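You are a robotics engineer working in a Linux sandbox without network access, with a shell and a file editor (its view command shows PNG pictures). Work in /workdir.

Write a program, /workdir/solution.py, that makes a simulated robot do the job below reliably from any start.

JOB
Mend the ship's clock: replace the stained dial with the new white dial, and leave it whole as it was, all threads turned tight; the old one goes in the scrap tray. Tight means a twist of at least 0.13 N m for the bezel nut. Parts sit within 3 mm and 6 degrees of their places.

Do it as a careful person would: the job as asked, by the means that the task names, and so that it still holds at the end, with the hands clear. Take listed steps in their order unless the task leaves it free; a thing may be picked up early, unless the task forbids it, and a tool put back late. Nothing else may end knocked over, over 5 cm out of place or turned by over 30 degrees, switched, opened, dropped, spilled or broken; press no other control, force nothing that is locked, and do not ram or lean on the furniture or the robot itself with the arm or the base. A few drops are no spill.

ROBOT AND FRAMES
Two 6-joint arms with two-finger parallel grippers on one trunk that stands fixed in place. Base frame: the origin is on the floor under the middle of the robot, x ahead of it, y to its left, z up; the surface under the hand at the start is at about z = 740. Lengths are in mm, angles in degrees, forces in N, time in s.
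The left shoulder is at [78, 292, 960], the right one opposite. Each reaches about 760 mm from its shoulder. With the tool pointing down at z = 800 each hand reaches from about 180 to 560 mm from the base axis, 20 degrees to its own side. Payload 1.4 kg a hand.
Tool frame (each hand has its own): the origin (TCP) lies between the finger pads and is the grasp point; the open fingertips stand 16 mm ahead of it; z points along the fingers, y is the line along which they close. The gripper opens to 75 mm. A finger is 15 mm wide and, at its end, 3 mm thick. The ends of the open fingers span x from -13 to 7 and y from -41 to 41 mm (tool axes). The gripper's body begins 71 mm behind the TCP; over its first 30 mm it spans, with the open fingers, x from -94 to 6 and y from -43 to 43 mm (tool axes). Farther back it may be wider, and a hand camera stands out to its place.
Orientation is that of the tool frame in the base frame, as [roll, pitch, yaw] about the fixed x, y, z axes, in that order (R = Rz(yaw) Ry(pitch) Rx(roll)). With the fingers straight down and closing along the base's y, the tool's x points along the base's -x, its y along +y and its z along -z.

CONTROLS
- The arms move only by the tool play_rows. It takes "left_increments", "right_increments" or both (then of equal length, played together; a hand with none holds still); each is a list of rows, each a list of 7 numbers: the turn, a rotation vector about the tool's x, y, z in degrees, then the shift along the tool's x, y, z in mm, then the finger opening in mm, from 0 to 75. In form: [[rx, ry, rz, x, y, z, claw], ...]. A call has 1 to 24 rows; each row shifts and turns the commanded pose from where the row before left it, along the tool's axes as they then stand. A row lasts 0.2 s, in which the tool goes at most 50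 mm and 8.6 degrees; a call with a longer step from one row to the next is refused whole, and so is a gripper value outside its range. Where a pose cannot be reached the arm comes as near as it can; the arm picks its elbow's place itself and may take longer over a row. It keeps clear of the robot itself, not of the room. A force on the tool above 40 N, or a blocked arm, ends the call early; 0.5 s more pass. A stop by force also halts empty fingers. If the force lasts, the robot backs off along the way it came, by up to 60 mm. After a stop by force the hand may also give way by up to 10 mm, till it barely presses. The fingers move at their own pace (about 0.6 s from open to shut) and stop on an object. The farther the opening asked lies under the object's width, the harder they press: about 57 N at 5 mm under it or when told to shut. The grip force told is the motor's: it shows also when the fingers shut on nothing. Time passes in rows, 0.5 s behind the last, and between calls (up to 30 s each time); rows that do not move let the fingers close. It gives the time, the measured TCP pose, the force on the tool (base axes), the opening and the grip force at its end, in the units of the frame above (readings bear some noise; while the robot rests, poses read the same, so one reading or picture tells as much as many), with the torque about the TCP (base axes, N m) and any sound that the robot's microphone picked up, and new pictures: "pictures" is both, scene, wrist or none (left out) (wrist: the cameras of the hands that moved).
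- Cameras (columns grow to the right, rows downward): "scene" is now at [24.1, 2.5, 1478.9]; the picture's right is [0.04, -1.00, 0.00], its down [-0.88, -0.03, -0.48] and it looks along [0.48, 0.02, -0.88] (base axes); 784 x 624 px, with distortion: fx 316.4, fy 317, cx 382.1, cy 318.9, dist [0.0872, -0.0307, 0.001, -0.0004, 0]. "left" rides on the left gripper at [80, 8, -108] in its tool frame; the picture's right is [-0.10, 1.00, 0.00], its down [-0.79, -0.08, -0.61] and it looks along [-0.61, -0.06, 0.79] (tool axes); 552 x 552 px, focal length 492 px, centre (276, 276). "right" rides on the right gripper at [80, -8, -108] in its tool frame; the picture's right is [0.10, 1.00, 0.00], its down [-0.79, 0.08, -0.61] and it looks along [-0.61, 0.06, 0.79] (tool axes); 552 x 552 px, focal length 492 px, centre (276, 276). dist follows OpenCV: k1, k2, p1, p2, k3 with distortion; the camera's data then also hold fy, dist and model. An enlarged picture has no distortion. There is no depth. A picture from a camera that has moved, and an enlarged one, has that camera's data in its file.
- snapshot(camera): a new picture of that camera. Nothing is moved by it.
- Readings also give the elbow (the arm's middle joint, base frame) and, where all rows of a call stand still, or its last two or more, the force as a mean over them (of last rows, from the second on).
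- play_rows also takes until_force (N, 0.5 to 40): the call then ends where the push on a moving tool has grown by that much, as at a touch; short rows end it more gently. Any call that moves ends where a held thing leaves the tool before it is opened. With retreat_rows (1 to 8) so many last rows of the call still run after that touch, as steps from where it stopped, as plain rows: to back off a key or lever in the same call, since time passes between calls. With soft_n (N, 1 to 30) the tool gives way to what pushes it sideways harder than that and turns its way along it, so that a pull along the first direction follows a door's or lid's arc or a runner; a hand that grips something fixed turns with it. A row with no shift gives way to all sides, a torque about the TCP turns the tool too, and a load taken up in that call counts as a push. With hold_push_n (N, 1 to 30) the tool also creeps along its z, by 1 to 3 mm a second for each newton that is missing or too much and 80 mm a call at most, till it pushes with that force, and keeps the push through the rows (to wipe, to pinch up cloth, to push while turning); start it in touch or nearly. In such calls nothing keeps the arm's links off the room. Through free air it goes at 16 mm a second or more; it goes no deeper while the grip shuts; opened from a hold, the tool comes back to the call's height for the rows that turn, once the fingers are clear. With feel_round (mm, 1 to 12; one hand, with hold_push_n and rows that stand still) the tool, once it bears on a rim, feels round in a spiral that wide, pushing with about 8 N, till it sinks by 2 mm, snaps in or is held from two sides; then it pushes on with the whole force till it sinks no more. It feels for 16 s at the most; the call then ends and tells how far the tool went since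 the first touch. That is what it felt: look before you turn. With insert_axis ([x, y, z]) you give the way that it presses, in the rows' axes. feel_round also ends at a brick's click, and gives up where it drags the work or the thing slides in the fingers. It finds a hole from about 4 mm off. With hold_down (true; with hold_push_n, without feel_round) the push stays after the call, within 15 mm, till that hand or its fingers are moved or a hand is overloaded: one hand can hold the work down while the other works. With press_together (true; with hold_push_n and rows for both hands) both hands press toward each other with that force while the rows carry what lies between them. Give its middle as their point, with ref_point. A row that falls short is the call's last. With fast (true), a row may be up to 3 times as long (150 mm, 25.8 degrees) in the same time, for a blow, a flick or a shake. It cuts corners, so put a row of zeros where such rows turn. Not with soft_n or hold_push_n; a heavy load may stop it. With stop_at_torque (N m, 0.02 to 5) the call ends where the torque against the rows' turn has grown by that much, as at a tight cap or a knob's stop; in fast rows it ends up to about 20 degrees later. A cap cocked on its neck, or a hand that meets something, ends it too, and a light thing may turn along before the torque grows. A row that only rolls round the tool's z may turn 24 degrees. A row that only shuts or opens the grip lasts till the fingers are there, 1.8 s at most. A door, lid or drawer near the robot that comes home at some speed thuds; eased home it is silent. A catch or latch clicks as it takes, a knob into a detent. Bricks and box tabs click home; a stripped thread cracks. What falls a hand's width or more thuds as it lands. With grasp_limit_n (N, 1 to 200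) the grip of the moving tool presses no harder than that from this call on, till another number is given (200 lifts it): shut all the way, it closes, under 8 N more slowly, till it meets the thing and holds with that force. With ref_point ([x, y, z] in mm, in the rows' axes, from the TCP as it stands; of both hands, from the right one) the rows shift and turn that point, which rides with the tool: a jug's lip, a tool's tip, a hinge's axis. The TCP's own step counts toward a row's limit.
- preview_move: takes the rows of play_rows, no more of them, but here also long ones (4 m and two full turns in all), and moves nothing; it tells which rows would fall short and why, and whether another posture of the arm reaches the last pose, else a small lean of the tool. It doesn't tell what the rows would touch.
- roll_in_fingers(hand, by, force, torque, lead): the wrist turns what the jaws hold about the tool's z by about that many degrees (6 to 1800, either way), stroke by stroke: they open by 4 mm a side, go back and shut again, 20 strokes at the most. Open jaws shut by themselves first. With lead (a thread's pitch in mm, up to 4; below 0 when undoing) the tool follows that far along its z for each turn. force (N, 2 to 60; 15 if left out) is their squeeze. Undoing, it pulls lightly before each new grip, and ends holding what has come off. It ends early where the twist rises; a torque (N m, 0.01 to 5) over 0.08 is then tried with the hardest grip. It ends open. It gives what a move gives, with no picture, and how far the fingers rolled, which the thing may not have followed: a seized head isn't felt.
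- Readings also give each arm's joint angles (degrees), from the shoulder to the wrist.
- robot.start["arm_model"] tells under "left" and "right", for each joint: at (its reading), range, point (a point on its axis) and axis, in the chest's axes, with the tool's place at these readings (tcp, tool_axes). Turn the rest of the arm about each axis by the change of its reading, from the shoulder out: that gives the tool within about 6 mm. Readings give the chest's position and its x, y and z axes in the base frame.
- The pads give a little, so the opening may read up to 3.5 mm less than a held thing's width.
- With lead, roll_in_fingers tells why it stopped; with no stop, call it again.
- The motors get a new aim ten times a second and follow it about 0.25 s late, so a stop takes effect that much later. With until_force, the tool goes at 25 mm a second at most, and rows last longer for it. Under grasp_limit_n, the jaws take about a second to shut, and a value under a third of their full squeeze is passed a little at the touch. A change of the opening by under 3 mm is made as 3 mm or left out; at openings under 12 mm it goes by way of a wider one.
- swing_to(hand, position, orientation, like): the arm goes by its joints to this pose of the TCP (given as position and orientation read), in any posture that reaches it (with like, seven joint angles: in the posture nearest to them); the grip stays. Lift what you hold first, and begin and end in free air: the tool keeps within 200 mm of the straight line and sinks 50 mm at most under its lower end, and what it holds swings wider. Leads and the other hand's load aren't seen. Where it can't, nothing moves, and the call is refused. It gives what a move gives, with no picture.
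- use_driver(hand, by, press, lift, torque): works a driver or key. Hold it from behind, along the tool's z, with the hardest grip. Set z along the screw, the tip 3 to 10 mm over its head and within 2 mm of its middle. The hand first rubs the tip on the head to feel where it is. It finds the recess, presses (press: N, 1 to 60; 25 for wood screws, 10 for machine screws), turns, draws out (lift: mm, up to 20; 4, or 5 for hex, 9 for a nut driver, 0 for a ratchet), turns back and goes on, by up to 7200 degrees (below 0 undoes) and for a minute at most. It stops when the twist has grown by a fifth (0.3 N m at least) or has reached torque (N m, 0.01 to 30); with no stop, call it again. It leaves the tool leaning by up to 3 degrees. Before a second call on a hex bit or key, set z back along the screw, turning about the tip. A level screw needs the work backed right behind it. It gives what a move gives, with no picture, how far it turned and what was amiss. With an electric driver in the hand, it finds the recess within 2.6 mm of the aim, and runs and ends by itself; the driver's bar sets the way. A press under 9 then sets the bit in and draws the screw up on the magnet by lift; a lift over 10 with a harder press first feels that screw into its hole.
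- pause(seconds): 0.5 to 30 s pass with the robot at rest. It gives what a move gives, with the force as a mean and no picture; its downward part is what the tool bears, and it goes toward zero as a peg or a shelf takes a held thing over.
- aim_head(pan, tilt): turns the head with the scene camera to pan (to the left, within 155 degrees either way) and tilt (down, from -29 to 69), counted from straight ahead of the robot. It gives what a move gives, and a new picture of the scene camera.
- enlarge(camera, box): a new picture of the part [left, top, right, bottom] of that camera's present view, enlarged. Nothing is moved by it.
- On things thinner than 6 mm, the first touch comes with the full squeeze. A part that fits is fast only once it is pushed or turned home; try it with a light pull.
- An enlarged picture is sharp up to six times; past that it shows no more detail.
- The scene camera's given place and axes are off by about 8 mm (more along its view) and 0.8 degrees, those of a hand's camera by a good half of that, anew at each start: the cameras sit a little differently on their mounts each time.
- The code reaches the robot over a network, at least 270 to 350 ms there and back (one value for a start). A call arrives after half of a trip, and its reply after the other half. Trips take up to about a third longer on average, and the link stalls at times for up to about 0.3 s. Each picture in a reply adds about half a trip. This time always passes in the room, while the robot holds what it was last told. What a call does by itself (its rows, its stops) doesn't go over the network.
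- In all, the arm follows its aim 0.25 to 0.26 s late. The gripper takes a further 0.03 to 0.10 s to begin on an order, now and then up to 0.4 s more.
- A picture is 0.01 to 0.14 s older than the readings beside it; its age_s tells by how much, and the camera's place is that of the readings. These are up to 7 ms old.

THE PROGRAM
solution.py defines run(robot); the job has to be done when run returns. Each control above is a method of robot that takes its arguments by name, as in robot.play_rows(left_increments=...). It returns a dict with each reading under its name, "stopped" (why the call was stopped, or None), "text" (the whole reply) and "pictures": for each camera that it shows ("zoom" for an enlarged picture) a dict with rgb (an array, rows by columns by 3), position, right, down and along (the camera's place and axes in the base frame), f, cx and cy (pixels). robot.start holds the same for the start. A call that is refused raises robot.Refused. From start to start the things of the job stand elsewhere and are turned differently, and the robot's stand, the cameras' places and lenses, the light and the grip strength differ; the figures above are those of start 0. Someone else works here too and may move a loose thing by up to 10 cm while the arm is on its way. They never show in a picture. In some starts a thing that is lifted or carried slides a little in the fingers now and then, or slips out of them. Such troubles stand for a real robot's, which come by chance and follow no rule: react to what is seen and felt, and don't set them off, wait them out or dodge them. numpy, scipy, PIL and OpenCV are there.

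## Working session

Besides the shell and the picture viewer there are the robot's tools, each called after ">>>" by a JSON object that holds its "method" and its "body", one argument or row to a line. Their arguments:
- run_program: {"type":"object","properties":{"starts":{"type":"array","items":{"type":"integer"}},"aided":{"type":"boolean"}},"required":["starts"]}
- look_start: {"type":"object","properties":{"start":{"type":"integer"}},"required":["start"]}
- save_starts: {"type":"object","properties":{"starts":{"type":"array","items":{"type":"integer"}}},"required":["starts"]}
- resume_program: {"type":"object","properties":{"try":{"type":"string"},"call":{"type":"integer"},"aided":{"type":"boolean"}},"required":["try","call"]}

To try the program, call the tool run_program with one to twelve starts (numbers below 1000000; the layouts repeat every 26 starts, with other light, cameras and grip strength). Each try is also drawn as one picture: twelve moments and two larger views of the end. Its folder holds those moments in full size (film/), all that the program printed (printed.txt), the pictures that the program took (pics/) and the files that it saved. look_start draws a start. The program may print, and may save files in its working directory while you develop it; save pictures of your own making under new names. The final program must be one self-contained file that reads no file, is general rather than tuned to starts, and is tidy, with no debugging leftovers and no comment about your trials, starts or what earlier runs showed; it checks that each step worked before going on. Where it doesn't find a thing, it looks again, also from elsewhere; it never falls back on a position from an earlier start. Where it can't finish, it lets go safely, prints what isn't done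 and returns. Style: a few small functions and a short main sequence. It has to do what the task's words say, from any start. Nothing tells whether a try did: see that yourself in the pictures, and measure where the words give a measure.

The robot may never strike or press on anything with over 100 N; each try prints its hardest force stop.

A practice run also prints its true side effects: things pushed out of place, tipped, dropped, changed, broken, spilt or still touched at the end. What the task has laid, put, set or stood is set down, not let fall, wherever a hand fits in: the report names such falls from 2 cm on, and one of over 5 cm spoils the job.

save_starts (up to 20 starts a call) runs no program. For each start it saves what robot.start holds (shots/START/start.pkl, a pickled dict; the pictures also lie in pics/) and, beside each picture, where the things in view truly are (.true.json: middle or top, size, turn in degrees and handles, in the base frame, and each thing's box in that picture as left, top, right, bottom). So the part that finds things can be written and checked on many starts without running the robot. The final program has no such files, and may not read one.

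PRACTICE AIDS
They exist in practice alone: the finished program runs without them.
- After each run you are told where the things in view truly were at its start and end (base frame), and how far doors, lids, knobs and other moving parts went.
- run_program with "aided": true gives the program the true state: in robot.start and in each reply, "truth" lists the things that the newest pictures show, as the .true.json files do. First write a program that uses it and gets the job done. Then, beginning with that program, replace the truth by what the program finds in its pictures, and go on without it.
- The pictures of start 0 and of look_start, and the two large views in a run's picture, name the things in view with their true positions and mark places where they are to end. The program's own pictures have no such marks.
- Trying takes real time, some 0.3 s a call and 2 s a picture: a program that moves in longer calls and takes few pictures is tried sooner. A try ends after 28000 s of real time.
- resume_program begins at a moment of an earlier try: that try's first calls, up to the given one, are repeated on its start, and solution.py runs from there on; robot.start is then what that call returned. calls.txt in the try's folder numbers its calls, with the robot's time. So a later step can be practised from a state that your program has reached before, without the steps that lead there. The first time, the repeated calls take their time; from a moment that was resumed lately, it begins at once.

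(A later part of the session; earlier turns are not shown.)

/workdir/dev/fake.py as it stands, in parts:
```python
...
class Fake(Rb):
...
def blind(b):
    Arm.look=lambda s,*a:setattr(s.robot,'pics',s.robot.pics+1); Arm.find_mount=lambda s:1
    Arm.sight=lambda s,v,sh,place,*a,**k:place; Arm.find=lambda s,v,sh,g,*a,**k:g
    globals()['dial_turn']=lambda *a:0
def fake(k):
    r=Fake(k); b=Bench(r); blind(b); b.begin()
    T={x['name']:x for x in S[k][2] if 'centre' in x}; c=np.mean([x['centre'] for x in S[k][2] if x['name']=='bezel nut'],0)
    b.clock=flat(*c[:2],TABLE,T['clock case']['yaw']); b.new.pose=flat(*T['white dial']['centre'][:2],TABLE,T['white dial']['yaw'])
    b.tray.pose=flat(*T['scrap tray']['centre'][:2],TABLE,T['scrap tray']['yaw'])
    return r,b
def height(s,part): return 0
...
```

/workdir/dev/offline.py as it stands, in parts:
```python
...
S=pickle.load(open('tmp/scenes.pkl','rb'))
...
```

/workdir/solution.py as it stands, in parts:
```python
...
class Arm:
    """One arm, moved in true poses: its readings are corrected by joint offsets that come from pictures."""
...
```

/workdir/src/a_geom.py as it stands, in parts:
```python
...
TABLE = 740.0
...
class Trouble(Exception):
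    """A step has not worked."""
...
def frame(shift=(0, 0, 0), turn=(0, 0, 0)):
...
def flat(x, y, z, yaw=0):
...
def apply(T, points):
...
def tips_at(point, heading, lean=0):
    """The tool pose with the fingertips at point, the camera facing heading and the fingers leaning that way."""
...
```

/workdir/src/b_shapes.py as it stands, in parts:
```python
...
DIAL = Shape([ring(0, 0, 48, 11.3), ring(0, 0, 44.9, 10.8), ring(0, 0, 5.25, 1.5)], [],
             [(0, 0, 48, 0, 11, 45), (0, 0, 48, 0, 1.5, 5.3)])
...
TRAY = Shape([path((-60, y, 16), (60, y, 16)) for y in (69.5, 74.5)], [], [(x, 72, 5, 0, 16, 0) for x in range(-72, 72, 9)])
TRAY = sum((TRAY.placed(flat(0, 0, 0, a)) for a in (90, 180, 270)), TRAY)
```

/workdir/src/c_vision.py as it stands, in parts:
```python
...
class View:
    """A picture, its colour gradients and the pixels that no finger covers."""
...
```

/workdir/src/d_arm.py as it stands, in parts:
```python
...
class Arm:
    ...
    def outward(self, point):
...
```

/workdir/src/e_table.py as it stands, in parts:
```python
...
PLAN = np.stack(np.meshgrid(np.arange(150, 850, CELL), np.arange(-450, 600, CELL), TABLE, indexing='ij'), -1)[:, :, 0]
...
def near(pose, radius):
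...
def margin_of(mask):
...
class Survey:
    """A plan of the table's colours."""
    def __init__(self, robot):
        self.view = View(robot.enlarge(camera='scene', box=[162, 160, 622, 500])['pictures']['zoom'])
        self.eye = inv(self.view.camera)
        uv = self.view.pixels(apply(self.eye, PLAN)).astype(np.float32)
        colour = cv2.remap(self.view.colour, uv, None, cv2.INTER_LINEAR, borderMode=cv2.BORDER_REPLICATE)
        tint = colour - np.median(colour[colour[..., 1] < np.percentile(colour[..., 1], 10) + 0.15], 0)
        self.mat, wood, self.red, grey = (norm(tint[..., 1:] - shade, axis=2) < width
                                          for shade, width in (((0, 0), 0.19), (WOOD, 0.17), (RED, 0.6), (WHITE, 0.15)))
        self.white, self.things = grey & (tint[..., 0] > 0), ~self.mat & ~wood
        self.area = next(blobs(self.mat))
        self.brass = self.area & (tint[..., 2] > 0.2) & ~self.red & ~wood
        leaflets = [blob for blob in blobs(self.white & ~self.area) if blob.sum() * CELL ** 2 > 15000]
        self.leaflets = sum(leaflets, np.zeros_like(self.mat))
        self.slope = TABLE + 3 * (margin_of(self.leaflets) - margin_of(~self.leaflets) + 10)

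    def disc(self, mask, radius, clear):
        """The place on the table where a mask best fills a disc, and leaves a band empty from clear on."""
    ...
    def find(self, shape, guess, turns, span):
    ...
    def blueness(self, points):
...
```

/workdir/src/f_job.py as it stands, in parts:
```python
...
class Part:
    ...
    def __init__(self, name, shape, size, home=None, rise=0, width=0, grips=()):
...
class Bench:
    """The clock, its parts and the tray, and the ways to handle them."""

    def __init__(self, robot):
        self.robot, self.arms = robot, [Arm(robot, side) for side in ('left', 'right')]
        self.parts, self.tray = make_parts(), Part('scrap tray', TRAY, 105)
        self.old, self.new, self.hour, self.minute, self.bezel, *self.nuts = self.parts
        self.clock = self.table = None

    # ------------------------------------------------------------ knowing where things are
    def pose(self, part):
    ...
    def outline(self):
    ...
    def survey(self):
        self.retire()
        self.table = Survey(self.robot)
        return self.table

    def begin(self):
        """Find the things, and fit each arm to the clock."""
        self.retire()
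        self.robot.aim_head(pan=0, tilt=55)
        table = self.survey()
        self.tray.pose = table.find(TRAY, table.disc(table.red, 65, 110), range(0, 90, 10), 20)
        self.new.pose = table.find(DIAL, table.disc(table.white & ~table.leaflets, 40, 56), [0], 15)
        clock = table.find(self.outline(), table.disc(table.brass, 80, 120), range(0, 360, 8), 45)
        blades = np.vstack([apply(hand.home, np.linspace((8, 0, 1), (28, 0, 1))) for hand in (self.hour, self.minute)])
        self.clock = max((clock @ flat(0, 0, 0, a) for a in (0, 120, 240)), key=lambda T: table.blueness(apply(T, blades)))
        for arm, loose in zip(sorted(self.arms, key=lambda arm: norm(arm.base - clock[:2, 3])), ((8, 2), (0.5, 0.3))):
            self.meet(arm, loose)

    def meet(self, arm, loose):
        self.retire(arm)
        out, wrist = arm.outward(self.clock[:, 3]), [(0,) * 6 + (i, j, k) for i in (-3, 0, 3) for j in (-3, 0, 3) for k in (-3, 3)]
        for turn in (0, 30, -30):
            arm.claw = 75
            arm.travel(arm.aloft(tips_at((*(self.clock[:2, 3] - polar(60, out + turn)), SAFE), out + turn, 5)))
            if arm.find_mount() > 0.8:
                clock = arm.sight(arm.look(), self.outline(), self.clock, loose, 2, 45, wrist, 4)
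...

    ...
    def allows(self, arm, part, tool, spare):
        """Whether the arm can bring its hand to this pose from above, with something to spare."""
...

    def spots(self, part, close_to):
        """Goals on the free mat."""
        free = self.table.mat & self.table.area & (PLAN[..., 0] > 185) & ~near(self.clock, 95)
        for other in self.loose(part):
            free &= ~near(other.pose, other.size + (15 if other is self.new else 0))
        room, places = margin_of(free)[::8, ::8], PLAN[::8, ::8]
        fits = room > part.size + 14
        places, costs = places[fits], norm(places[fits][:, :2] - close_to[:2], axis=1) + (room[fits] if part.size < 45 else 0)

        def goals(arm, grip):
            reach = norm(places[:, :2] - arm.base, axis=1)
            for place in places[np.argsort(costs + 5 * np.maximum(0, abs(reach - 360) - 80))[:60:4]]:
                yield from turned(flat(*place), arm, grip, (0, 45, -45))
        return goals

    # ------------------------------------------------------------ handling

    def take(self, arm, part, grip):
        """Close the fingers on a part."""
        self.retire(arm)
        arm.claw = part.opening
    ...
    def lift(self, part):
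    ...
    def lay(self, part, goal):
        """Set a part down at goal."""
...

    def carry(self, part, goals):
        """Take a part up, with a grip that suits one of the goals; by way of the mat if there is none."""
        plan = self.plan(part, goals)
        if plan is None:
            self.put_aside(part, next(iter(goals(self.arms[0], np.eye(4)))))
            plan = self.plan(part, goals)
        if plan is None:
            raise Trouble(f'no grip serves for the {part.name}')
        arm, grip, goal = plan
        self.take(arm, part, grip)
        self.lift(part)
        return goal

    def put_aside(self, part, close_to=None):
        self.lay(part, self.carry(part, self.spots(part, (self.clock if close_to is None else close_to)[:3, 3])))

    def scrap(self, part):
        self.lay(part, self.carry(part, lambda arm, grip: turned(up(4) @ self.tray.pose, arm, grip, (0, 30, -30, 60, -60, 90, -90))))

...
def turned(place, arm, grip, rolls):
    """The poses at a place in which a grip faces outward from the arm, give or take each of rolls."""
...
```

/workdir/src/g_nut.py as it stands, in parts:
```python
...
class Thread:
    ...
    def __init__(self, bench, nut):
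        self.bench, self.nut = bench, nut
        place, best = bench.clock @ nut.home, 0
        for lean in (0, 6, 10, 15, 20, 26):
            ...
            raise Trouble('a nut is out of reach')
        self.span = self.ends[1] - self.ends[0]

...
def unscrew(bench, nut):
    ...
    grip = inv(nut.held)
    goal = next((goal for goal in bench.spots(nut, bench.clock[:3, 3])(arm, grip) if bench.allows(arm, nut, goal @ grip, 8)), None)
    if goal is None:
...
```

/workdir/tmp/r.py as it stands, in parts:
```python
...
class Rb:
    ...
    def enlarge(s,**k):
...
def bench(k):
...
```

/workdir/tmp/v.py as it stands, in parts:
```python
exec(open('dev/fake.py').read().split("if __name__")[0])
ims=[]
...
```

View /workdir/tmp/a.png

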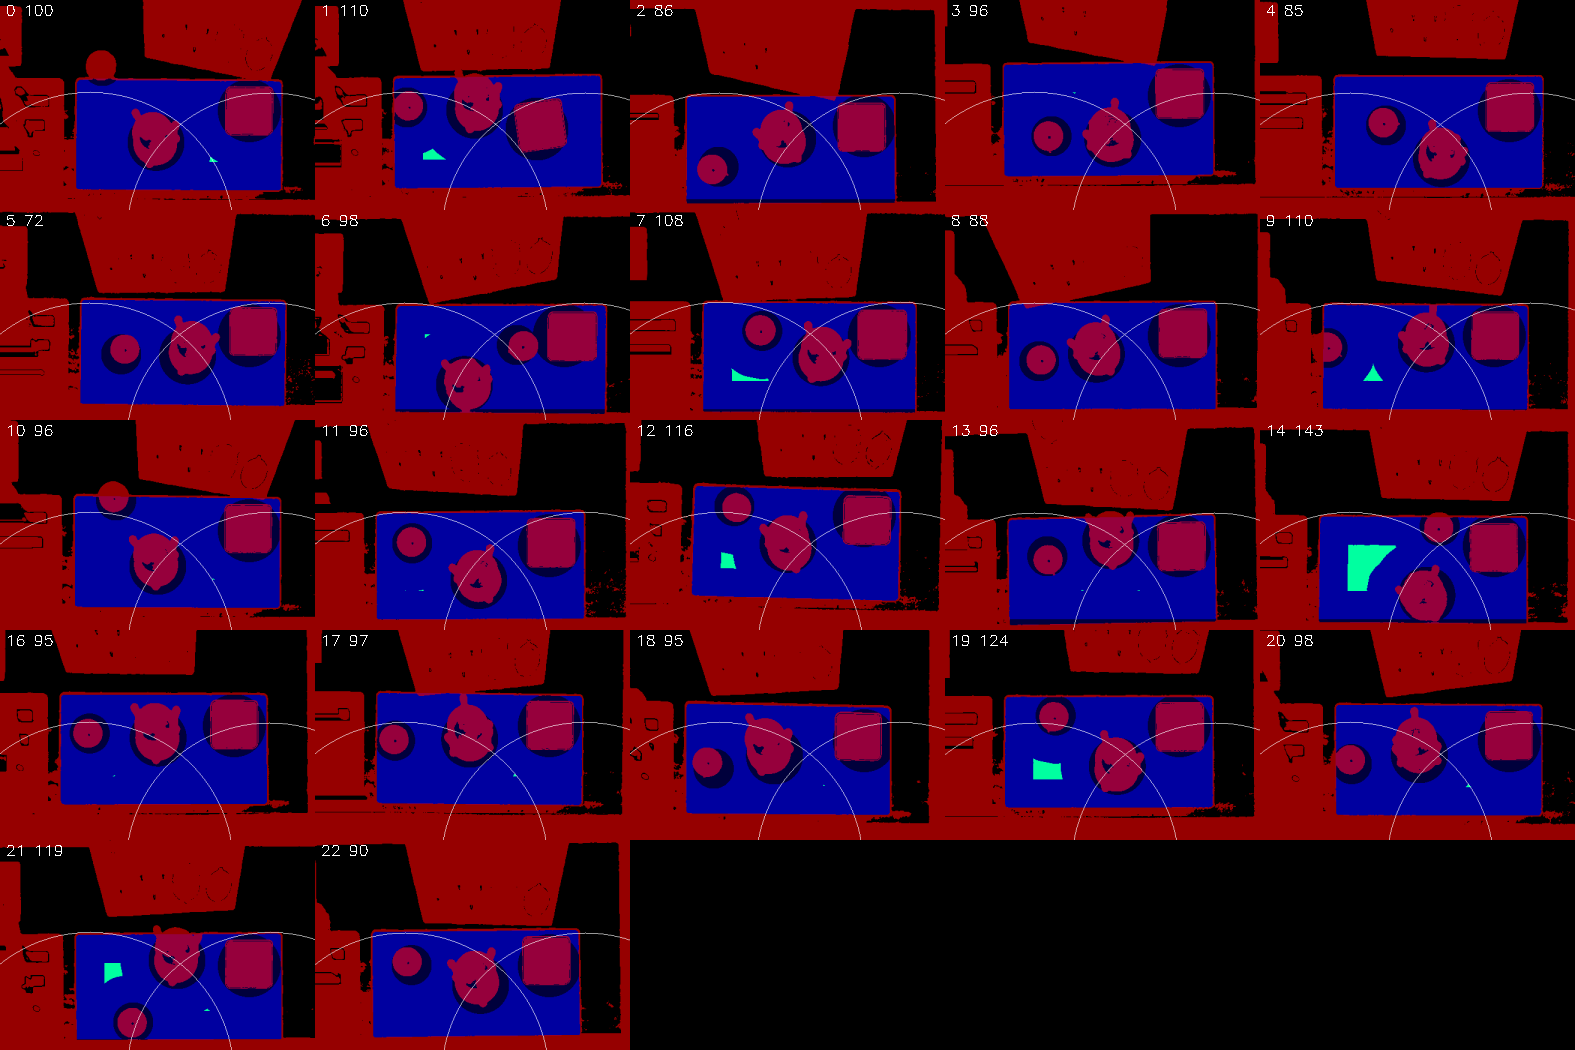

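```bash
cd /workdir && python3 - <<'E'
s=open('src/e_table.py').read()
s=s.replace('''    def __init__(self, robot):
        self.view = View(robot.enlarge(camera='scene', box=[162, 160, 622, 500])['pictures']['zoom'])
        self.eye = inv(self.view.camera)
''','''    def __init__(self, robot, correction):
        self.view = View(robot.enlarge(camera='scene', box=[162, 160, 622, 500])['pictures']['zoom'])
        self.eye = inv(correction @ self.view.camera)
''')
s=s.replace('''        self.white, self.things = grey & (tint[..., 0] > 0), ~self.mat & ~wood
''','''        self.white = grey & (tint[..., 0] > 0)
        self.things = cv2.morphologyEx((~self.mat & ~wood).astype(np.uint8), cv2.MORPH_OPEN, np.ones((4, 4))) > 0
''')
open('src/e_table.py','w').write(s)
s=open('src/f_job.py').read()
s=s.replace("self.table = Survey(self.robot)","self.table = Survey(self.robot, self.correction)")
s=s.replace("        self.clock = self.table = None\n","        self.clock = self.table = self.berth = None\n        self.correction = np.eye(4)  # of the scene camera's place\n")
old=s[s.index("        self.tray.pose = table.find(TRAY"):s.index("    def meet")]
new='''        clock = table.find(self.outline(), table.disc(table.brass, 80, 120), range(0, 360, 8), 45)
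        blades = np.vstack([apply(hand.home, np.linspace((8, 0, 1), (28, 0, 1))) for hand in (self.hour, self.minute)])
        self.clock = max((clock @ flat(0, 0, 0, a) for a in (0, 120, 240)), key=lambda T: table.blueness(apply(T, blades)))
        for arm, loose in zip(sorted(self.arms, key=lambda arm: norm(arm.base - clock[:2, 3])), ((8, 2), (0.5, 0.3))):
            self.meet(arm, loose)
        self.correction = frame(self.clock[:3, 3] - clock[:3, 3])
        table = self.survey()
        self.tray.pose = table.find(TRAY, table.disc(table.red, 65, 110), range(0, 90, 10), 20)
        self.new.pose = table.find(DIAL, table.disc(table.white & ~table.leaflets, 40, 56), [0], 15)
        self.berth = self.plan(self.bezel, self.spots(self.bezel, self.clock))

'''
s=s.replace(old,new)
old=s[s.index("    def spots("):s.index("    # ------------------------------------------------------------ handling")]
new='''    def spots(self, part, close_to):
        """Goals on the free mat. The bezel's berth is kept free."""
        taken = [(self.clock, 82)] + [(other.pose, min(other.size, 80)) for other in self.loose(part)]
        if self.berth and self.bezel.pose is None and part is not self.bezel:
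            taken.append((self.berth[2], 90))
        things = self.table.things & ~near(self.pose(part), part.size + 20 if part.pose is not None else 0)
        room = margin_of(~things & (PLAN[..., 0] > 170) & ~sum((near(*circle) for circle in taken), things))[::4, ::4] - part.size
        fits = (room > 6) & (margin_of(self.table.area)[::4, ::4] > 25)
        places = PLAN[::4, ::4][fits]
        costs = norm(places[:, :2] - close_to[:2, 3], axis=1) + 12 * np.maximum(0, 30 - room[fits])

        def goals(arm, grip):
            reach, tried = norm(places[:, :2] - arm.base, axis=1), []
            for place in places[np.argsort(costs + 5 * np.maximum(0, abs(reach - 360) - 80))]:
                if len(tried) < 8 and all(norm(place - other) > 35 for other in tried):
                    tried.append(place)
                    yield from turned(flat(*place), arm, grip, (0, 45, -45, 85, -85))
        return goals

'''
s=s.replace(old,new)
old=s[s.index("    def carry("):s.index("    def scrap(")]
new='''    def carry(self, part, goals):
        """Take a part up, with a grip that suits one of the goals, and tell which."""
        plan = self.plan(part, goals)
        if plan is None:
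            raise Trouble(f'no grip serves for the {part.name}')
        arm, grip, goal = plan
        self.take(arm, part, grip)
        self.lift(part)
        return goal

    def put_aside(self, part):
        self.lay(part, self.carry(part, self.spots(part, self.clock)))

'''
s=s.replace(old,new)
open('src/f_job.py','w').write(s)
s=open('src/g_nut.py').read()
s=s.replace("bench.spots(nut, bench.clock[:3, 3])","bench.spots(nut, bench.clock)")
old=s[s.index("        place, best = bench.clock"):s.index("        self.span =")]
new='''        place, best = bench.clock @ nut.home, 30
        for lean in (0, 6, 10, 15, 20, 26):
            for arm in sorted(bench.arms, key=lambda arm: abs(norm(arm.base - place[:2, 3]) - 330)):
                run = []
                for heading in arm.outward(place[:, 3]) + np.arange(-112, 113, 4) if 228 - 3 * lean > best else ():
                    tool = tips_at(apply(place, (0, 0, 3.5 + lean / 12)), heading, lean)
                    run = run + [heading] if bench.allows(arm, nut, tool, 2) else []
                    if 4 * len(run) - 3 * lean > best:
                        best, self.arm, self.lean, self.ends = 4 * len(run) - 3 * lean, arm, lean, (run[0], run[-1])
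        if best == 30:
            raise Trouble('a nut is out of reach')
'''
s=s.replace(old,new)
open('src/g_nut.py','w').write(s)
s=open('dev/fake.py').read()
s=s.replace('''def fake(k):
    r=Fake(k); b=Bench(r); blind(b); b.begin()
    T={x['name']:x for x in S[k][2] if 'centre' in x}; c=np.mean([x['centre'] for x in S[k][2] if x['name']=='bezel nut'],0)
    b.clock=flat(*c[:2],TABLE,T['clock case']['yaw']); b.new.pose=flat(*T['white dial']['centre'][:2],TABLE,T['white dial']['yaw'])
    b.tray.pose=flat(*T['scrap tray']['centre'][:2],TABLE,T['scrap tray']['yaw'])
''','''def fake(k):
    r=Fake(k); b=Bench(r); blind(b)
    T={x['name']:x for x in S[k][2] if 'centre' in x}; c=np.mean([x['centre'] for x in S[k][2] if x['name']=='bezel nut'],0)
    Arm.sight=lambda *a,**k:flat(*c[:2],TABLE,T['clock case']['yaw']); b.begin()
    b.new.pose=flat(*T['white dial']['centre'][:2],TABLE,T['white dial']['yaw'])
''')
s=s.replace("    Arm.sight=lambda s,v,sh,place,*a,**k:place; ","    ")
open('dev/fake.py','w').write(s)
E
(python3 dev/fake.py 1 2 3 4 5 6 7 8 9 10 > tmp/f1.txt 2>&1 &  python3 dev/fake.py 11 12 13 14 16 17 18 19 20 21 22 > tmp/f2.txt 2>&1; wait); cat tmp/f1.txt tmp/f2.txt | grep -vE "plan (hour|minute).*lean 0" | cut -c1-130
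```

```text
  plan bezel ('left', 'lean 0', array([334., 190.])) 0.0s
== 1 [481.67  67.  ] dial [491. 292.] tray [ 417.27 -141.32]
  nut [494.    -2.92] right 20 128.0 -> [373.99   5.99] 6.3s
  nut [536.06 112.64] left 15 160.0 -> [477.99 190.  ] 6.3s
  nut [414.95  91.28] left 0 224.0 -> [357.99  62.01] 0.3s
  plan bezel ('left', 'lean 0', array([334., 190.])) 0.0s
  plan minute hand ('left', 'lean 8', array([294.,  -2.])) 0.0s
  plan stained dial ('right', 'lean 0', array([ 417.27, -141.32])) 1.1s
  plan white dial ('left', 'lean 0', array([481.67,  67.  ])) 0.1s
  plan minute hand ('left', 'lean 8', array([481.67,  67.  ])) 0.1s
  plan bezel ('left', 'lean 0', array([481.67,  67.  ])) 0.0s
  calls 257 pics 83 sim 758 cpu 35
  plan bezel ('left', 'lean 0', array([446., 278.])) 0.0s
== 2 [385.67  73.  ] dial [293. 304.] tray [ 426.35 -181.22]
  nut [451.95  47.56] left 6 224.0 -> [325.99 -33.99] 1.2s
  nut [374.56 143.13] left 0 224.0 -> [350. 190.] 0.3s
   !! unreachable left [330.49  28.32 894.67] 0.0007667899530005584 -4.052939236359677 [  50.71   21.37   98.75   59.88   89.99 -1
   !! unreachable left [330.49  28.32 894.01] 0.0008621044220403797 -12.452285547512133 [  50.14   20.4   100.26   59.35   89.99 -
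   !! unreachable left [330.49  28.32 893.35] 0.0009442805188939207 -20.969155981629143 [  49.45   19.55  101.58   58.87   89.99 -
   !! unreachable left [330.49  28.32 892.68] 0.0010107901936384394 -29.59113527557713 [  48.65   18.85  102.69   58.46   89.99 -1
   !! unreachable left [330.49  28.32 892.02] 0.001060886260030691 -38.30159354563381 [  47.77   18.31  103.58   58.11   89.99 -15
   !! unreachable left [330.49  28.32 891.36] 0.0010956187160141766 -47.08002410603979 [  46.81   17.95  104.22   57.83   89.99 -1
   !! unreachable left [330.49  28.32 890.7 ] 0.0011173985690429071 -55.902731709446385 [  45.82   17.77  104.62   57.61   89.99 -
   !! unreachable left [330.49  28.32 890.03] 0.0011289914716194375 -64.74384372613292 [  44.8    17.78  104.77   57.45   89.99 -1
   !! unreachable left [330.49  28.32 889.37] 0.0011322332861007367 -73.57655898088942 [  43.8    17.98  104.66   57.36   89.99 -1
   !! unreachable left [330.49  28.32 888.71] 0.00112710152676654 -82.37450200641774 [  42.82   18.37  104.3    57.34   89.99 -200
   !! unreachable left [330.49  28.32 888.04] 0.001111688614931852 -91.1130285830431 [  41.91   18.93  103.69   57.38   89.99 -209
   !! unreachable left [330.49  28.32 887.38] 0.0010830723937208524 -99.7703386589283 [  41.08   19.66  102.86   57.49   89.99 -21
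   !! unreachable left [330.49  28.32 886.72] 0.0010385419732358266 -108.3282917472018 [  40.35   20.53  101.81   57.66   89.99 -2
   !! unreachable left [330.49  28.32 886.05] 0.0009765648190708553 -116.77287549857007 [  39.73   21.54  100.57   57.9    89.99 -
   !! unreachable left [330.49  28.32 885.39] 0.0008972095188298858 -125.0943346556943 [  39.23   22.65   99.16   58.2    89.99 -2
   !! unreachable left [330.49  28.32 884.73] 0.0008021097839360464 -133.2870118610533 [  38.87   23.84   97.6    58.56   89.99 -2
   !! unreachable left [330.49  28.32 884.07] 0.0006942616043594919 -141.3489770253434 [  38.63   25.1    95.93   58.97   89.99 -2
   !! unreachable left [330.49  28.32 883.4 ] 0.0005780427637443717 -149.28152815738963 [  38.53   26.4    94.17   59.43   89.99 -
   !! unreachable left [330.49  28.32 882.74] 0.0004600801031489795 -157.08863834326655 [  38.54   27.71   92.36   59.93   89.99 -
   !! unreachable left [330.49  28.32 882.08] 0.0003524581364919567 -164.7764072812438 [  38.68   29.02   90.53   60.45   89.99 -2
   !! unreachable left [330.49  28.32 881.41] 0.00028061956881702936 -172.35255714244687 [  38.93   30.3    88.71   60.99   89.99 
   !! unreachable left [330.49  28.32 880.75] 0.00028179213537259367 -179.8259954568486 [  39.28   31.54   86.94   61.52   89.99 -
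   !! unreachable left [330.49  28.32 880.09] 0.0003569916247982793 -187.2064542106712 [  39.73   32.71   85.26   62.04   89.99 -3
   !! unreachable left [330.49  28.32 879.42] 0.00046994973800082673 -194.50420487620863 [  40.26   33.79   83.69   62.52   89.99 
   !! unreachable left [330.49  28.32 878.76] 0.0005949351353131128 -201.72984326537414 [  40.86   34.77   82.28   62.96   89.99 -
   !! unreachable left [330.49  28.32 878.1 ] 0.0007190032067961286 -208.89413509477527 [  41.52   35.62   81.05   63.33   89.99 -
   !! unreachable left [330.49  28.32 877.43] 0.000834300247700876 -216.00791210442145 [  42.23   36.34   80.03   63.63   89.99 -3
   !! unreachable left [330.49  28.32 876.77] 0.0009348845722191164 -223.08200873238127 [  42.99   36.91   79.26   63.84   89.99 -
   !! unreachable left [330.49  28.32 876.11] 0.0010158457672044246 -230.1272301400664 [  43.77   37.31   78.74   63.95   89.99 -3
   !! unreachable left [330.49  28.32 875.45] 0.0010732717910287054 -237.15434340820912 [  44.57   37.55   78.5    63.95   89.99 -
   !! unreachable left [330.49  28.32 874.78] 0.0011045041357692165 -244.1740847246387 [  45.37   37.62   78.55   63.84   89.99 -3
   !! unreachable left [330.49  28.32 874.12] 0.00110840661617657 -251.1971762058584 [  46.17   37.51   78.87   63.62   89.99 -369
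   !! unreachable left [330.49  28.32 873.46] 0.0010854824081999905 -258.2343465457501 [  46.96   37.24   79.48   63.28   89.99 -3
   !! unreachable left [330.49  28.32 872.79] 0.0010377663325546128 -265.2963499187262 [  47.73   36.8    80.35   62.85   89.99 -3
   !! unreachable left [330.49  28.32 872.13] 0.000968522663581143 -272.3939774622625 [  48.46   36.22   81.47   62.32   89.99 -39
   !! unreachable left [330.49  28.32 871.47] 0.0008818662150963931 -279.53805523117126 [  49.14   35.5    82.8    61.7    89.99 -
   !! unreachable left [330.49  28.32 870.8 ] 0.0007824715417976249 -286.73942178779254 [  49.76   34.65   84.33   61.02   89.99 -
   !! unreachable left [330.49  28.32 870.14] 0.0006755586785166347 -294.00887764123416 [  50.32   33.7    86.02   60.28   89.99 -
   !! unreachable left [330.49  28.32 869.48] 0.0005674095483317895 -301.3570977045582 [  50.8    32.66   87.84   59.51   89.99 -4
   !! unreachable left [330.49  28.32 868.82] 0.0004668428903571229 -308.79449701789514 [  51.19   31.55   89.75   58.7    89.99 -
   !! unreachable left [330.49  28.32 868.15] 0.0003879851167746018 -316.331039529632 [  51.48   30.39   91.72   57.89   89.99 -43
   !! unreachable left [330.49  28.32 867.49] 0.0003513236368010514 -323.9759802420661 [  51.66   29.21   93.72   57.08   89.99 -4
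   !! unreachable left [330.49  28.32 866.83] 0.0003714963461784872 -331.73753319913493 [  51.72   28.01   95.71   56.28   89.99 -
   !! unreachable left [330.49  28.32 866.16] 0.0004395927927138558 -339.6224624594778 [  51.66   26.83   97.65   55.51   89.99 -4
   !! unreachable left [330.49  28.32 865.5 ] 0.0005341938852594191 -347.6356012197755 [  51.48   25.69   99.53   54.78   89.99 -4
   !! unreachable left [330.49  28.32 865.5 ] 0.0005341938852594191 -347.6356012197755 [  51.48   25.69   99.53   54.78   89.99 -4
   !! unreachable left [330.53  28.55 860.59] 5.6215692933620303e-05 -347.60425825170825 [  51.48   26.07  100.18   53.75   90.05 
   !! unreachable left [330.58  28.75 856.16] 4.3458133507083e-05 -347.57597598288476 [  51.48   26.42  100.75   52.83   90.11 -46
   !! unreachable left [330.61  28.92 852.64] 2.3863850913918792e-05 -347.5535360077968 [  51.48   26.71  101.19   52.1    90.15 -
   !! unreachable left [330.63  29.02 850.38] 0.008535697478621372 -347.5391358633908 [  51.48   26.9   101.47   51.63   90.17 -46
   !! unreachable left [330.64  29.06 849.6 ] 0.0012672645070203195 -347.53417004762747 [  51.48   26.97  101.56   51.47   90.18 -
   !! unreachable left [330.7   28.98 847.1 ] 0.009730879142378633 -347.53417206080394 [  51.48   27.22  101.81   50.98   90.18 -4
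   !! unreachable left [330.75  28.92 844.85] 0.007933215368709497 -347.53418324249657 [  51.48   27.45  102.02   50.53   90.18 -4
   !! unreachable left [330.8   28.86 843.06] 0.005054149571610482 -347.53419236185755 [  51.48   27.63  102.19   50.18   90.18 -4
   !! unreachable left [330.82  28.83 841.91] 0.0022142883059238514 -347.53419881279183 [  51.48   27.75  102.3    49.95   90.18 -
   !! unreachable left [330.83  28.81 841.52] 0.0004495598495090136 -347.5342020511457 [  51.48   27.79  102.34   49.87   90.18 -4
   !! unreachable left [330.84  28.8  839.66] 0.005527934503790844 -347.53419353561264 [  51.48   27.97  102.53   49.5    90.18 -4
   !! unreachable left [330.85  28.79 837.99] 0.0045376158623764715 -347.53419366894076 [  51.48   28.14  102.69   49.17   90.18 -
   !! unreachable left [330.86  28.78 836.66] 0.0029427658669614327 -347.53419427199105 [  51.48   28.28  102.83   48.9    90.18 -
   !! unreachable left [330.86  28.78 835.81] 0.0013632723848526287 -347.5341954226079 [  51.48   28.36  102.91   48.73   90.18 -4
   !! unreachable left [330.86  28.78 835.51] 0.00032965995453991905 -347.534197057006 [  51.48   28.39  102.94   48.67   90.18 -4
   !! unreachable left [330.86  28.78 835.51] 0.00032965995453991905 -347.534197057006 [  51.48   28.39  102.94   48.67   90.18 -4
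   !! unreachable left [330.49  28.32 836.  ] 0.000348736743595602 -325.03829420581883 [  51.67   31.66   97.59   50.75   89.99 -4
   !! unreachable left [330.49  28.32 836.  ] 0.00020952202256206402 -303.39722719362027 [  50.91   34.92   92.27   52.81   89.99 
   !! unreachable left [330.49  28.32 836.  ] 0.00040533848313394733 -282.5070970433251 [  49.4    37.67   87.68   54.65   89.99 -
   !! unreachable left [330.49  28.32 836.  ] 0.0005592951283838052 -262.12257897849344 [  47.39   39.51   84.56   55.94   89.99 -
   !! unreachable left [330.49  28.32 836.  ] 0.0006029579524059273 -241.9903022991548 [  45.12   40.16   83.44   56.4    89.99 -3
   !! unreachable left [330.49  28.32 836.  ] 0.0005488076833141141 -221.85814821294042 [  42.85   39.51   84.55   55.94   89.99 -
   !! unreachable left [330.49  28.32 836.  ] 0.0004392818771529204 -201.4740002118799 [  40.84   37.67   87.68   54.65   89.99 -3
   !! unreachable left [330.49  28.32 836.  ] 0.00031081057207381347 -180.58449309038036 [  39.33   34.93   92.27   52.81   89.99 
   !! unreachable left [330.49  28.32 836.  ] 0.00024919603640219406 -158.94429149991947 [  38.57   31.67   97.58   50.75   89.99 
   !! unreachable left [330.49  28.32 836.  ] 0.0004562264381762997 -136.34796709244847 [  38.76   28.34  102.85   48.81   89.99 -
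   !! unreachable left [330.49  28.32 836.  ] 0.0004562264381762997 -136.34796709244847 [  38.76   28.34  102.85   48.81   89.99 -
   !! unreachable left [330.49  28.32 836.  ] 0.0004562264381762997 -136.34796709244847 [  38.76   28.34  102.85   48.81   89.99 -
   !! unreachable left [330.49  28.32 836.  ] 0.0004138215776325268 -158.94427465529037 [  38.57   31.67   97.58   50.75   89.99 -
   !! unreachable left [330.49  28.32 836.  ] 0.00020965389277655328 -180.58449033997283 [  39.33   34.93   92.27   52.81   89.99 
   !! unreachable left [330.49  28.32 836.  ] 0.0004055854688814292 -201.47400268317097 [  40.84   37.67   87.68   54.65   89.99 -
   !! unreachable left [330.49  28.32 836.  ] 0.0005594229220147934 -221.8581516191823 [  42.85   39.51   84.55   55.94   89.99 -3
   !! unreachable left [330.49  28.32 836.  ] 0.0006029498784213362 -241.99030555176637 [  45.12   40.16   83.44   56.4    89.99 -
   !! unreachable left [330.49  28.32 836.  ] 0.0005486995171996953 -262.1225823845109 [  47.39   39.51   84.56   55.94   89.99 -3
   !! unreachable left [330.49  28.32 836.  ] 0.00043912018897053587 -282.5070995128133 [  49.4    37.67   87.68   54.65   89.99 -
   !! unreachable left [330.49  28.32 836.  ] 0.0003106429608299565 -303.3972244376974 [  50.91   34.92   92.27   52.81   89.99 -4
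   !! unreachable left [330.49  28.32 836.  ] 0.00024923955710048847 -325.0382779393889 [  51.67   31.66   97.59   50.75   89.99 -
   !! unreachable left [330.49  28.32 836.  ] 0.0004566175318864517 -347.6356258644216 [  51.48   28.34  102.86   48.8    89.99 -4
   !! unreachable left [330.49  28.32 836.  ] 0.0004566175318864517 -347.6356258644216 [  51.48   28.34  102.86   48.8    89.99 -4
   !! unreachable left [330.49  28.32 836.5 ] 0.0004152516435824913 -325.038295026724 [  51.67   31.62   97.54   50.84   89.99 -44
   !! unreachable left [330.49  28.32 836.5 ] 0.00020943595056152693 -303.39722717574176 [  50.91   34.88   92.22   52.9    89.99 
   !! unreachable left [330.49  28.32 836.5 ] 0.00040540784143552335 -282.50709702342556 [  49.4    37.63   87.63   54.74   89.99 
   !! unreachable left [330.49  28.32 836.49] 0.0005595818116249575 -262.12257592868116 [  47.39   39.47   84.5    56.03   89.99 -
   !! unreachable left [330.49  28.32 836.49] 0.0006033055132976532 -241.99030231655348 [  45.12   40.12   83.39   56.49   89.99 -
   !! unreachable left [330.49  28.32 836.49] 0.000549046753767656 -221.8581512881105 [  42.85   39.47   84.5    56.03   89.99 -33
   !! unreachable left [330.49  28.32 836.5 ] 0.0004393458306447257 -201.47400023221167 [  40.84   37.63   87.62   54.75   89.99 -
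   !! unreachable left [330.49  28.32 836.5 ] 0.0003107489570316656 -180.58449310946122 [  39.33   34.88   92.21   52.9    89.99 -
   !! unreachable left [330.49  28.32 836.5 ] 0.00024918942778171427 -158.94429150397684 [  38.57   31.62   97.53   50.85   89.99 
   !! unreachable left [330.49  28.32 836.5 ] 0.0004563872955893441 -136.3479661468213 [  38.76   28.29  102.8    48.9    89.99 -2
   !! unreachable left [330.49  28.32 836.5 ] 0.0004563872955893441 -136.3479661468213 [  38.76   28.29  102.8    48.9    89.99 -2
   !! unreachable left [330.49  28.32 836.5 ] 0.0004563872955893441 -136.3479661468213 [  38.76   28.29  102.8    48.9    89.99 -2
   !! unreachable left [330.49  28.32 836.5 ] 0.00041412698631822307 -158.94427466026173 [  38.57   31.62   97.53   50.85   89.99 
   !! unreachable left [330.49  28.32 836.5 ] 0.000209568075521145 -180.58449035788664 [  39.33   34.88   92.21   52.9    89.99 -2
   !! unreachable left [330.49  28.32 836.5 ] 0.0004056551178884355 -201.47400270321526 [  40.84   37.63   87.62   54.75   89.99 -
   !! unreachable left [330.49  28.32 836.49] 0.0005597097818790999 -221.85815469462773 [  42.85   39.47   84.5    56.03   89.99 -
   !! unreachable left [330.49  28.32 836.49] 0.0006032973935287994 -241.99030556916023 [  45.12   40.12   83.39   56.49   89.99 -
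   !! unreachable left [330.49  28.32 836.49] 0.0005489383789171456 -262.1225793349746 [  47.39   39.47   84.5    56.03   89.99 -3
   !! unreachable left [330.49  28.32 836.5 ] 0.0004391839328798174 -282.5070994926291 [  49.4    37.63   87.63   54.74   89.99 -4
   !! unreachable left [330.49  28.32 836.5 ] 0.0003105812243407202 -303.3972244188045 [  50.91   34.88   92.22   52.9    89.99 -4
   !! unreachable left [330.49  28.32 836.5 ] 0.00024923318933328675 -325.03827793561 [  51.67   31.62   97.54   50.84   89.99 -44
   !! unreachable left [330.49  28.32 836.5 ] 0.000456778540698597 -347.63562680111403 [  51.48   28.29  102.81   48.9    89.99 -4
   !! unreachable left [330.49  28.32 836.5 ] 0.000456778540698597 -347.63562680111403 [  51.48   28.29  102.81   48.9    89.99 -4
< truncated lines 125-2593 >
...  51.93   80.05 -
   !! unreachable left [327.89   8.04 840.42] 0.00045227724647085697 -157.94738645928345 [  37.     34.54   94.27   52.22   80.05 
   !! unreachable left [327.89   8.04 838.02] 0.00033605134048543767 -165.6263918227266 [  37.14   35.94   92.53   52.54   80.04 -
   !! unreachable left [327.89   8.04 835.61] 0.0002662428675219552 -173.1979033204534 [  37.39   37.28   90.8    52.87   80.04 -2
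   !! unreachable left [327.89   8.04 833.21] 0.0002858753580425002 -180.67056206406374 [  37.74   38.57   89.13   53.2    80.03 -
   !! unreachable left [327.89   8.04 830.8 ] 0.00038065488816467366 -188.05381257354247 [  38.18   39.77   87.54   53.51   80.03 
   !! unreachable left [327.89   8.04 828.39] 0.0005059523664725681 -195.357634393375 [  38.69   40.87   86.07   53.79   80.02 -31
   !! unreachable left [327.89   8.04 825.99] 0.0006376498058151142 -202.5923382560706 [  39.28   41.86   84.76   54.01   80.01 -3
   !! unreachable left [327.89   8.04 823.58] 0.0007643993526196686 -209.76841860462537 [  39.92   42.72   83.64   54.16   80.01 -
   !! unreachable left [327.89   8.04 821.18] 0.0008792065920593449 -216.89645323021136 [  40.6    43.43   82.73   54.22   80.   -
   !! unreachable left [327.89   8.04 818.77] 0.0009766966283080785 -223.98704082875906 [  41.33   44.     82.08   54.19   80.   -
   !! unreachable left [327.89   8.04 816.37] 0.0010524514088951675 -231.05076791647087 [  42.08   44.41   81.68   54.03   79.99 -
   !! unreachable left [327.89   8.04 813.96] 0.0011030549744516659 -238.09819740775652 [  42.85   44.67   81.57   53.76   79.99 -
   !! unreachable left [327.89   8.04 811.55] 0.001126360551382406 -245.1398720129804 [  43.62   44.76   81.74   53.36   79.99 -36
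   !! unreachable left [327.89   8.04 809.15] 0.001121733761677285 -252.18632631228178 [  44.39   44.69   82.19   52.84   80.   -3
   !! unreachable left [327.89   8.04 806.74] 0.0010901238156867626 -259.2481018205768 [  45.14   44.48   82.93   52.19   80.   -3
   !! unreachable left [327.89   8.04 804.34] 0.001033908171747385 -266.33575953161585 [  45.87   44.13   83.92   51.42   80.01 -3
   !! unreachable left [327.89   8.04 801.93] 0.0009565592253213173 -273.45988429787553 [  46.56   43.65   85.16   50.53   80.01 -
   !! unreachable left [327.89   8.04 799.52] 0.0008622643415970463 -280.63107497709467 [  47.2    43.06   86.61   49.55   80.02 -
   !! unreachable left [327.89   8.04 797.12] 0.0007556763104896905 -287.85991359600325 [  47.79   42.39   88.26   48.48   80.03 -
   !! unreachable left [327.89   8.04 794.71] 0.0006420146538917119 -295.1569059301837 [  48.31   41.64   90.06   47.34   80.04 -4
   !! unreachable left [327.89   8.04 792.31] 0.0005278853682733372 -302.5323850193241 [  48.76   40.84   91.99   46.13   80.05 -4
   !! unreachable left [327.89   8.04 789.9 ] 0.0004235936653746775 -309.9963684598958 [  49.11   40.     94.01   44.88   80.05 -4
   !! unreachable left [327.89   8.04 787.5 ] 0.00034774472237107115 -317.55836019275927 [  49.37   39.16   96.08   43.6    80.06 
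   !! unreachable left [327.89   8.04 785.09] 0.0003276741951360984 -325.22708842955655 [  49.53   38.33   98.18   42.31   80.06 -
   !! unreachable left [327.89   8.04 785.09] 0.0003276741951360984 -325.22708842955655 [  49.53   38.33   98.18   42.31   80.06 -
   !! unreachable left [327.55   7.94 779.25] 9.566112619824197e-05 -325.2271796602862 [  49.57   39.01   98.57   41.25   80.06 -4
   !! unreachable left [327.25   7.85 773.98] 7.61482709737671e-05 -325.2272053761905 [  49.62   39.63   98.9    40.3    80.06 -44
   !! unreachable left [327.01   7.78 769.79] 4.4949899469370574e-05 -325.22720574027835 [  49.65   40.13   99.14   39.55   80.06 
   !! unreachable left [326.86   7.73 767.11] 1.527568026265598e-05 -325.22719661672147 [  49.67   40.46   99.29   39.07   80.06 -
   !! unreachable left [326.81   7.71 766.18] 0.001338745388049824 -325.22722583791483 [  49.68   40.58   99.34   38.91   80.06 -4
   !! unreachable left [326.82   7.72 766.03] 8.104781601835571e-05 -321.0634088498766 [  49.61   41.17   98.29   39.37   80.06 -4
   !! unreachable left [326.83   7.72 765.87] 6.603201538825158e-05 -316.93200645817154 [  49.5    41.77   97.25   39.84   80.06 -
   !! unreachable left [326.84   7.73 765.72] 5.548214833522912e-05 -312.8317140658014 [  49.37   42.36   96.21   40.3    80.06 -4
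   !! unreachable left [326.86   7.73 765.57] 5.297965316848569e-05 -308.76116224578226 [  49.2    42.95   95.19   40.76   80.05 -
   !! unreachable left [326.87   7.73 765.41] 6.019904177096454e-05 -304.71890591386176 [  49.01   43.54   94.19   41.21   80.05 -
   !! unreachable left [326.88   7.74 765.26] 7.479637803397719e-05 -300.7034384232719 [  48.79   44.12   93.21   41.64   80.04 -4
   !! unreachable left [326.89   7.74 765.1 ] 9.362982893645002e-05 -296.7132039024176 [  48.55   44.68   92.27   42.07   80.04 -4
   !! unreachable left [326.91   7.74 764.95] 0.0001147440629239126 -292.7466079180498 [  48.28   45.23   91.35   42.48   80.04 -4
   !! unreachable left [326.92   7.75 764.79] 0.0001370849478655203 -288.80202656902526 [  47.99   45.76   90.48   42.87   80.03 -
   !! unreachable left [326.93   7.75 764.64] 0.00016003292697683774 -284.8778141300657 [  47.69   46.27   89.66   43.24   80.03 -
   !! unreachable left [326.94   7.76 764.49] 0.00018316134950106935 -280.9723093726457 [  47.36   46.76   88.88   43.58   80.02 -
   !! unreachable left [326.96   7.76 764.33] 0.00020612786962582785 -277.08384069276576 [  47.02   47.22   88.16   43.9    80.02 
   !! unreachable left [326.97   7.76 764.18] 0.0002286258206474398 -273.21073017421946 [  46.66   47.65   87.5    44.2    80.01 -
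   !! unreachable left [326.98   7.77 764.02] 0.00025036284136766213 -269.35129671216566 [  46.29   48.05   86.9    44.46   80.01 
   !! unreachable left [327.     7.77 763.87] 0.0002710528980111525 -265.50385831628716 [  45.9    48.42   86.37   44.69   80.01 -
   !! unreachable left [327.01   7.78 763.72] 0.0002904155789351815 -261.6667337063133 [  45.51   48.75   85.91   44.88   80.   -3
   !! unreachable left [327.02   7.78 763.56] 0.00030817965222371504 -257.83824330579927 [  45.11   49.05   85.53   45.04   80.   
   !! unreachable left [327.03   7.78 763.41] 0.0003240891847826615 -254.01670973324894 [  44.7    49.3    85.22   45.17   80.   -
   !! unreachable left [327.05   7.79 763.25] 0.00033791102472806805 -250.20045788330225 [  44.28   49.52   84.99   45.25   80.   
   !! unreachable left [327.06   7.79 763.1 ] 0.00034944270930737845 -246.38781468503845 [  43.86   49.69   84.84   45.3    79.99 
   !! unreachable left [327.07   7.79 762.95] 0.00035851993167130636 -242.5771086196782 [  43.44   49.83   84.78   45.31   79.99 -
   !! unreachable left [327.08   7.8  762.79] 0.0003650228503101109 -238.76666907622314 [  43.02   49.92   84.79   45.27   79.99 -
   !! unreachable left [327.1    7.8  762.64] 0.000368880630255746 -234.95482562096828 [  42.6    49.96   84.89   45.2    79.99 -3
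   !! unreachable left [327.11   7.81 762.48] 0.0003700738077439848 -231.13990725539418 [  42.19   49.97   85.07   45.09   79.99 -
   !! unreachable left [327.12   7.81 762.33] 0.00036863427468095724 -227.3202417367462 [  41.78   49.93   85.33   44.94   79.99 -
   !! unreachable left [327.14   7.81 762.18] 0.0003646429244655036 -223.49415503662152 [  41.37   49.85   85.67   44.75   80.   -
   !! unreachable left [327.15   7.82 762.02] 0.0003582252048658228 -219.65997101510573 [  40.98   49.73   86.08   44.53   80.   -
   !! unreachable left [327.16   7.82 761.87] 0.0003495450259891494 -215.81601139136313 [  40.59   49.57   86.57   44.27   80.   -
   !! unreachable left [327.17   7.83 761.71] 0.0003387975823272302 -211.96059609601787 [  40.21   49.38   87.12   43.98   80.   -
   !! unreachable left [327.19   7.83 761.56] 0.0003262017266302989 -208.092044096032 [  39.85   49.14   87.75   43.65   80.01 -32
   !! unreachable left [327.2    7.83 761.41] 0.00031199253697010833 -204.20867478892706 [  39.5    48.87   88.43   43.3    80.01 
   !! unreachable left [327.21   7.84 761.25] 0.0002964146746660042 -200.30881006985226 [  39.17   48.57   89.18   42.91   80.01 -
   !! unreachable left [327.22   7.84 761.1 ] 0.0002797170802367695 -196.3907771818619 [  38.86   48.23   89.98   42.51   80.02 -3
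   !! unreachable left [327.24   7.84 760.94] 0.00026214948904930446 -192.45291246640312 [  38.56   47.87   90.82   42.07   80.02 
   !! unreachable left [327.25   7.85 760.79] 0.0002439612422509931 -188.49356613686547 [  38.29   47.48   91.71   41.62   80.03 -
   !! unreachable left [327.26   7.85 760.64] 0.00022540290552920986 -184.51110820243127 [  38.04   47.06   92.64   41.15   80.03 
   !! unreachable left [327.28   7.86 760.48] 0.00020673138973450057 -180.5039356715082 [  37.81   46.63   93.61   40.66   80.03 -
   !! unreachable left [327.29   7.86 760.33] 0.00018821953138158313 -176.47048116266865 [  37.61   46.17   94.6    40.16   80.04 
   !! unreachable left [327.3    7.86 760.17] 0.0001701714902267734 -172.40922304503204 [  37.44   45.69   95.62   39.65   80.04 -
   !! unreachable left [327.31   7.87 760.02] 0.00015294547458641477 -168.31869721793288 [  37.29   45.2    96.65   39.14   80.04 
   !! unreachable left [327.33   7.87 759.87] 0.00013698429787631665 -164.19751061994577 [  37.18   44.7    97.69   38.61   80.04 
   !! unreachable left [327.34   7.88 759.71] 0.0001228491605892187 -160.04435652810741 [  37.1    44.19   98.75   38.09   80.04 -
   !! unreachable left [327.35   7.88 759.56] 0.00011123723960683378 -155.85803166778203 [  37.05   43.67   99.8    37.56   80.05 
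   !! unreachable left [327.36   7.88 759.4 ] 0.00010293565917428208 -151.63745510035534 [  37.03   43.14  100.85   37.04   80.05 
   !! unreachable left [327.38   7.89 759.25] 9.864867713570979e-05 -147.38168878849092 [  37.05   42.62  101.89   36.52   80.05 -
   !! unreachable left [327.39   7.89 759.1 ] 9.871276403829761e-05 -143.08995965621222 [  37.1    42.09  102.92   36.01   80.04 -
   !! unreachable left [327.4    7.89 758.94] 0.00010289481825409199 -138.76168286364617 [  37.19   41.57  103.92   35.51   80.04 
   !! unreachable left [327.42   7.9  758.79] 0.00011048070907063252 -134.39648590508665 [  37.32   41.05  104.91   35.02   80.04 
   !! unreachable left [327.43   7.9  758.63] 0.0001205699516608749 -129.99423301696422 [  37.48   40.54  105.86   34.55   80.04 -
   !! unreachable left [327.44   7.91 758.48] 0.0001323259477905199 -125.55504925402906 [  37.68   40.05  106.77   34.1    80.03 -
   !! unreachable left [327.45   7.91 758.33] 0.00014507788942536037 -121.07934346445097 [  37.91   39.56  107.65   33.66   80.03 
   !! unreachable left [327.47   7.91 758.17] 0.00015832153271079697 -116.56782927672882 [  38.18   39.1   108.48   33.25   80.03 
   !! unreachable left [327.48   7.92 758.02] 0.00017168458709512026 -112.02154311444511 [  38.49   38.65  109.27   32.86   80.02 
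   !! unreachable left [327.49   7.92 757.86] 0.0001848904065692633 -107.44185819166711 [  38.83   38.22  110.     32.49   80.02 -
   !! unreachable left [327.5    7.93 757.71] 0.0001977298903360152 -102.83049342545988 [  39.19   37.82  110.67   32.15   80.01 -
   !! unreachable left [327.52   7.93 757.56] 0.00021004188082731636 -98.18951624504689 [  39.59   37.45  111.29   31.85   80.01 -
   !! unreachable left [327.53   7.93 757.4 ] 0.00022169987140302483 -93.52133838960543 [  40.02   37.1   111.83   31.57   80.01 -
   !! unreachable left [327.54   7.94 757.25] 0.00023260285039787307 -88.82870397423918 [  40.47   36.79  112.32   31.32   80.   -
   !! unreachable left [327.56   7.94 757.09] 0.00024266867760175409 -84.1146693657629 [  40.94   36.51  112.73   31.11   80.   -2
   !! unreachable left [327.57   7.94 756.94] 0.0002518289601811464 -79.38257473851633 [  41.42   36.26  113.07   30.93   80.   -1
   !! unreachable left [327.58   7.95 756.79] 0.0002600248839085011 -74.63600755924841 [  41.92   36.05  113.33   30.78   79.99 -1
   !! unreachable left [327.59   7.95 756.63] 0.0002672037586154484 -69.87875865516739 [  42.44   35.88  113.52   30.67   79.99 -1
   !! unreachable left [327.61   7.96 756.48] 0.00027331628799472964 -65.11477192060133 [  42.96   35.75  113.63   30.6    79.99 -
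   !! unreachable left [327.62   7.96 756.32] 0.00027831466885978087 -60.348089082200346 [  43.48   35.66  113.66   30.56   79.99 
   !! unreachable left [327.63   7.96 756.17] 0.00028215163896604795 -55.58279123780548 [  44.     35.62  113.62   30.56   79.99 -
   !! unreachable left [327.64   7.97 756.02] 0.000284780551560388 -50.82293908224756 [  44.51   35.61  113.5    30.6    80.   -16
   !! unreachable left [327.66   7.97 755.86] 0.00028615640734121054 -46.07251381516022 [  45.02   35.65  113.3    30.67   80.   -
   !! unreachable left [327.67   7.98 755.71] 0.00028623767438022907 -41.33536068328905 [  45.51   35.73  113.02   30.78   80.   -
   !! unreachable left [327.68   7.98 755.55] 0.00028498860029572027 -36.61513694698715 [  45.99   35.85  112.67   30.92   80.01 -
   !! unreachable left [327.7    7.98 755.4 ] 0.0002823816649040964 -31.91526579355235 [  46.44   36.02  112.25   31.1    80.01 -1
   !! unreachable left [327.71   7.99 755.25] 0.00027839982090168374 -27.238897374219334 [  46.87   36.22  111.76   31.31   80.02 
   !! unreachable left [327.72   7.99 755.09] 0.0002730382267030312 -22.588877748361 [  47.28   36.47  111.21   31.55   80.02 -140
   !! unreachable left [327.73   7.99 754.94] 0.00026630528239745253 -17.96772611112368 [  47.66   36.75  110.58   31.82   80.03 -
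   !! unreachable left [327.75   8.   754.78] 0.0002582228953740372 -13.377620290656779 [  48.01   37.07  109.9    32.12   80.03 -
   !! unreachable left [327.76   8.   754.63] 0.00024882604454463394 -8.820390154427074 [  48.32   37.43  109.17   32.44   80.04 -
   !! unreachable left [327.77   8.01 754.48] 0.0002381618135294773 -4.297518279638183 [  48.6    37.81  108.38   32.79   80.04 -1
  nut [492.64  63.39] left 10 224.0 -> [326.76   6.7 ] 2.4s
  nut [377.08  21.33] left 0 224.0 -> [350.  86.] 0.3s
  plan bezel ('left', 'lean 0', array([422., 198.])) 0.0s
  plan stained dial ('right', 'lean 0', array([ 427.18, -228.02])) 0.4s
  plan white dial ('left', 'lean 16', array([447.,   9.])) 1.9s
  plan bezel ('left', 'lean 0', array([447.,   9.])) 0.0s
  calls 232 pics 78 sim 753 cpu 19
  plan bezel ('left', 'lean 0', array([286., 214.])) 0.0s
== 22 [364.33  47.  ] dial [432. 277.] tray [ 427.73 -178.49]
  nut [415.41  -2.32] right 0 224.0 -> [349.99 -74.01] 0.3s
  nut [381.51 115.89] left 0 224.0 -> [302.   -57.99] 0.3s
  nut [296.08  27.43] left 0 224.0 -> [246.  22.] 0.3s
  plan bezel ('left', 'lean 0', array([294., 214.])) 0.0s
  plan stained dial ('right', 'lean 0', array([ 427.73, -178.49])) 0.6s
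  plan white dial ('left', 'lean 0', array([364.33,  47.  ])) 0.0s
  plan bezel ('left', 'lean 0', array([364.33,  47.  ])) 0.0s
  calls 224 pics 78 sim 706 cpu 10
```

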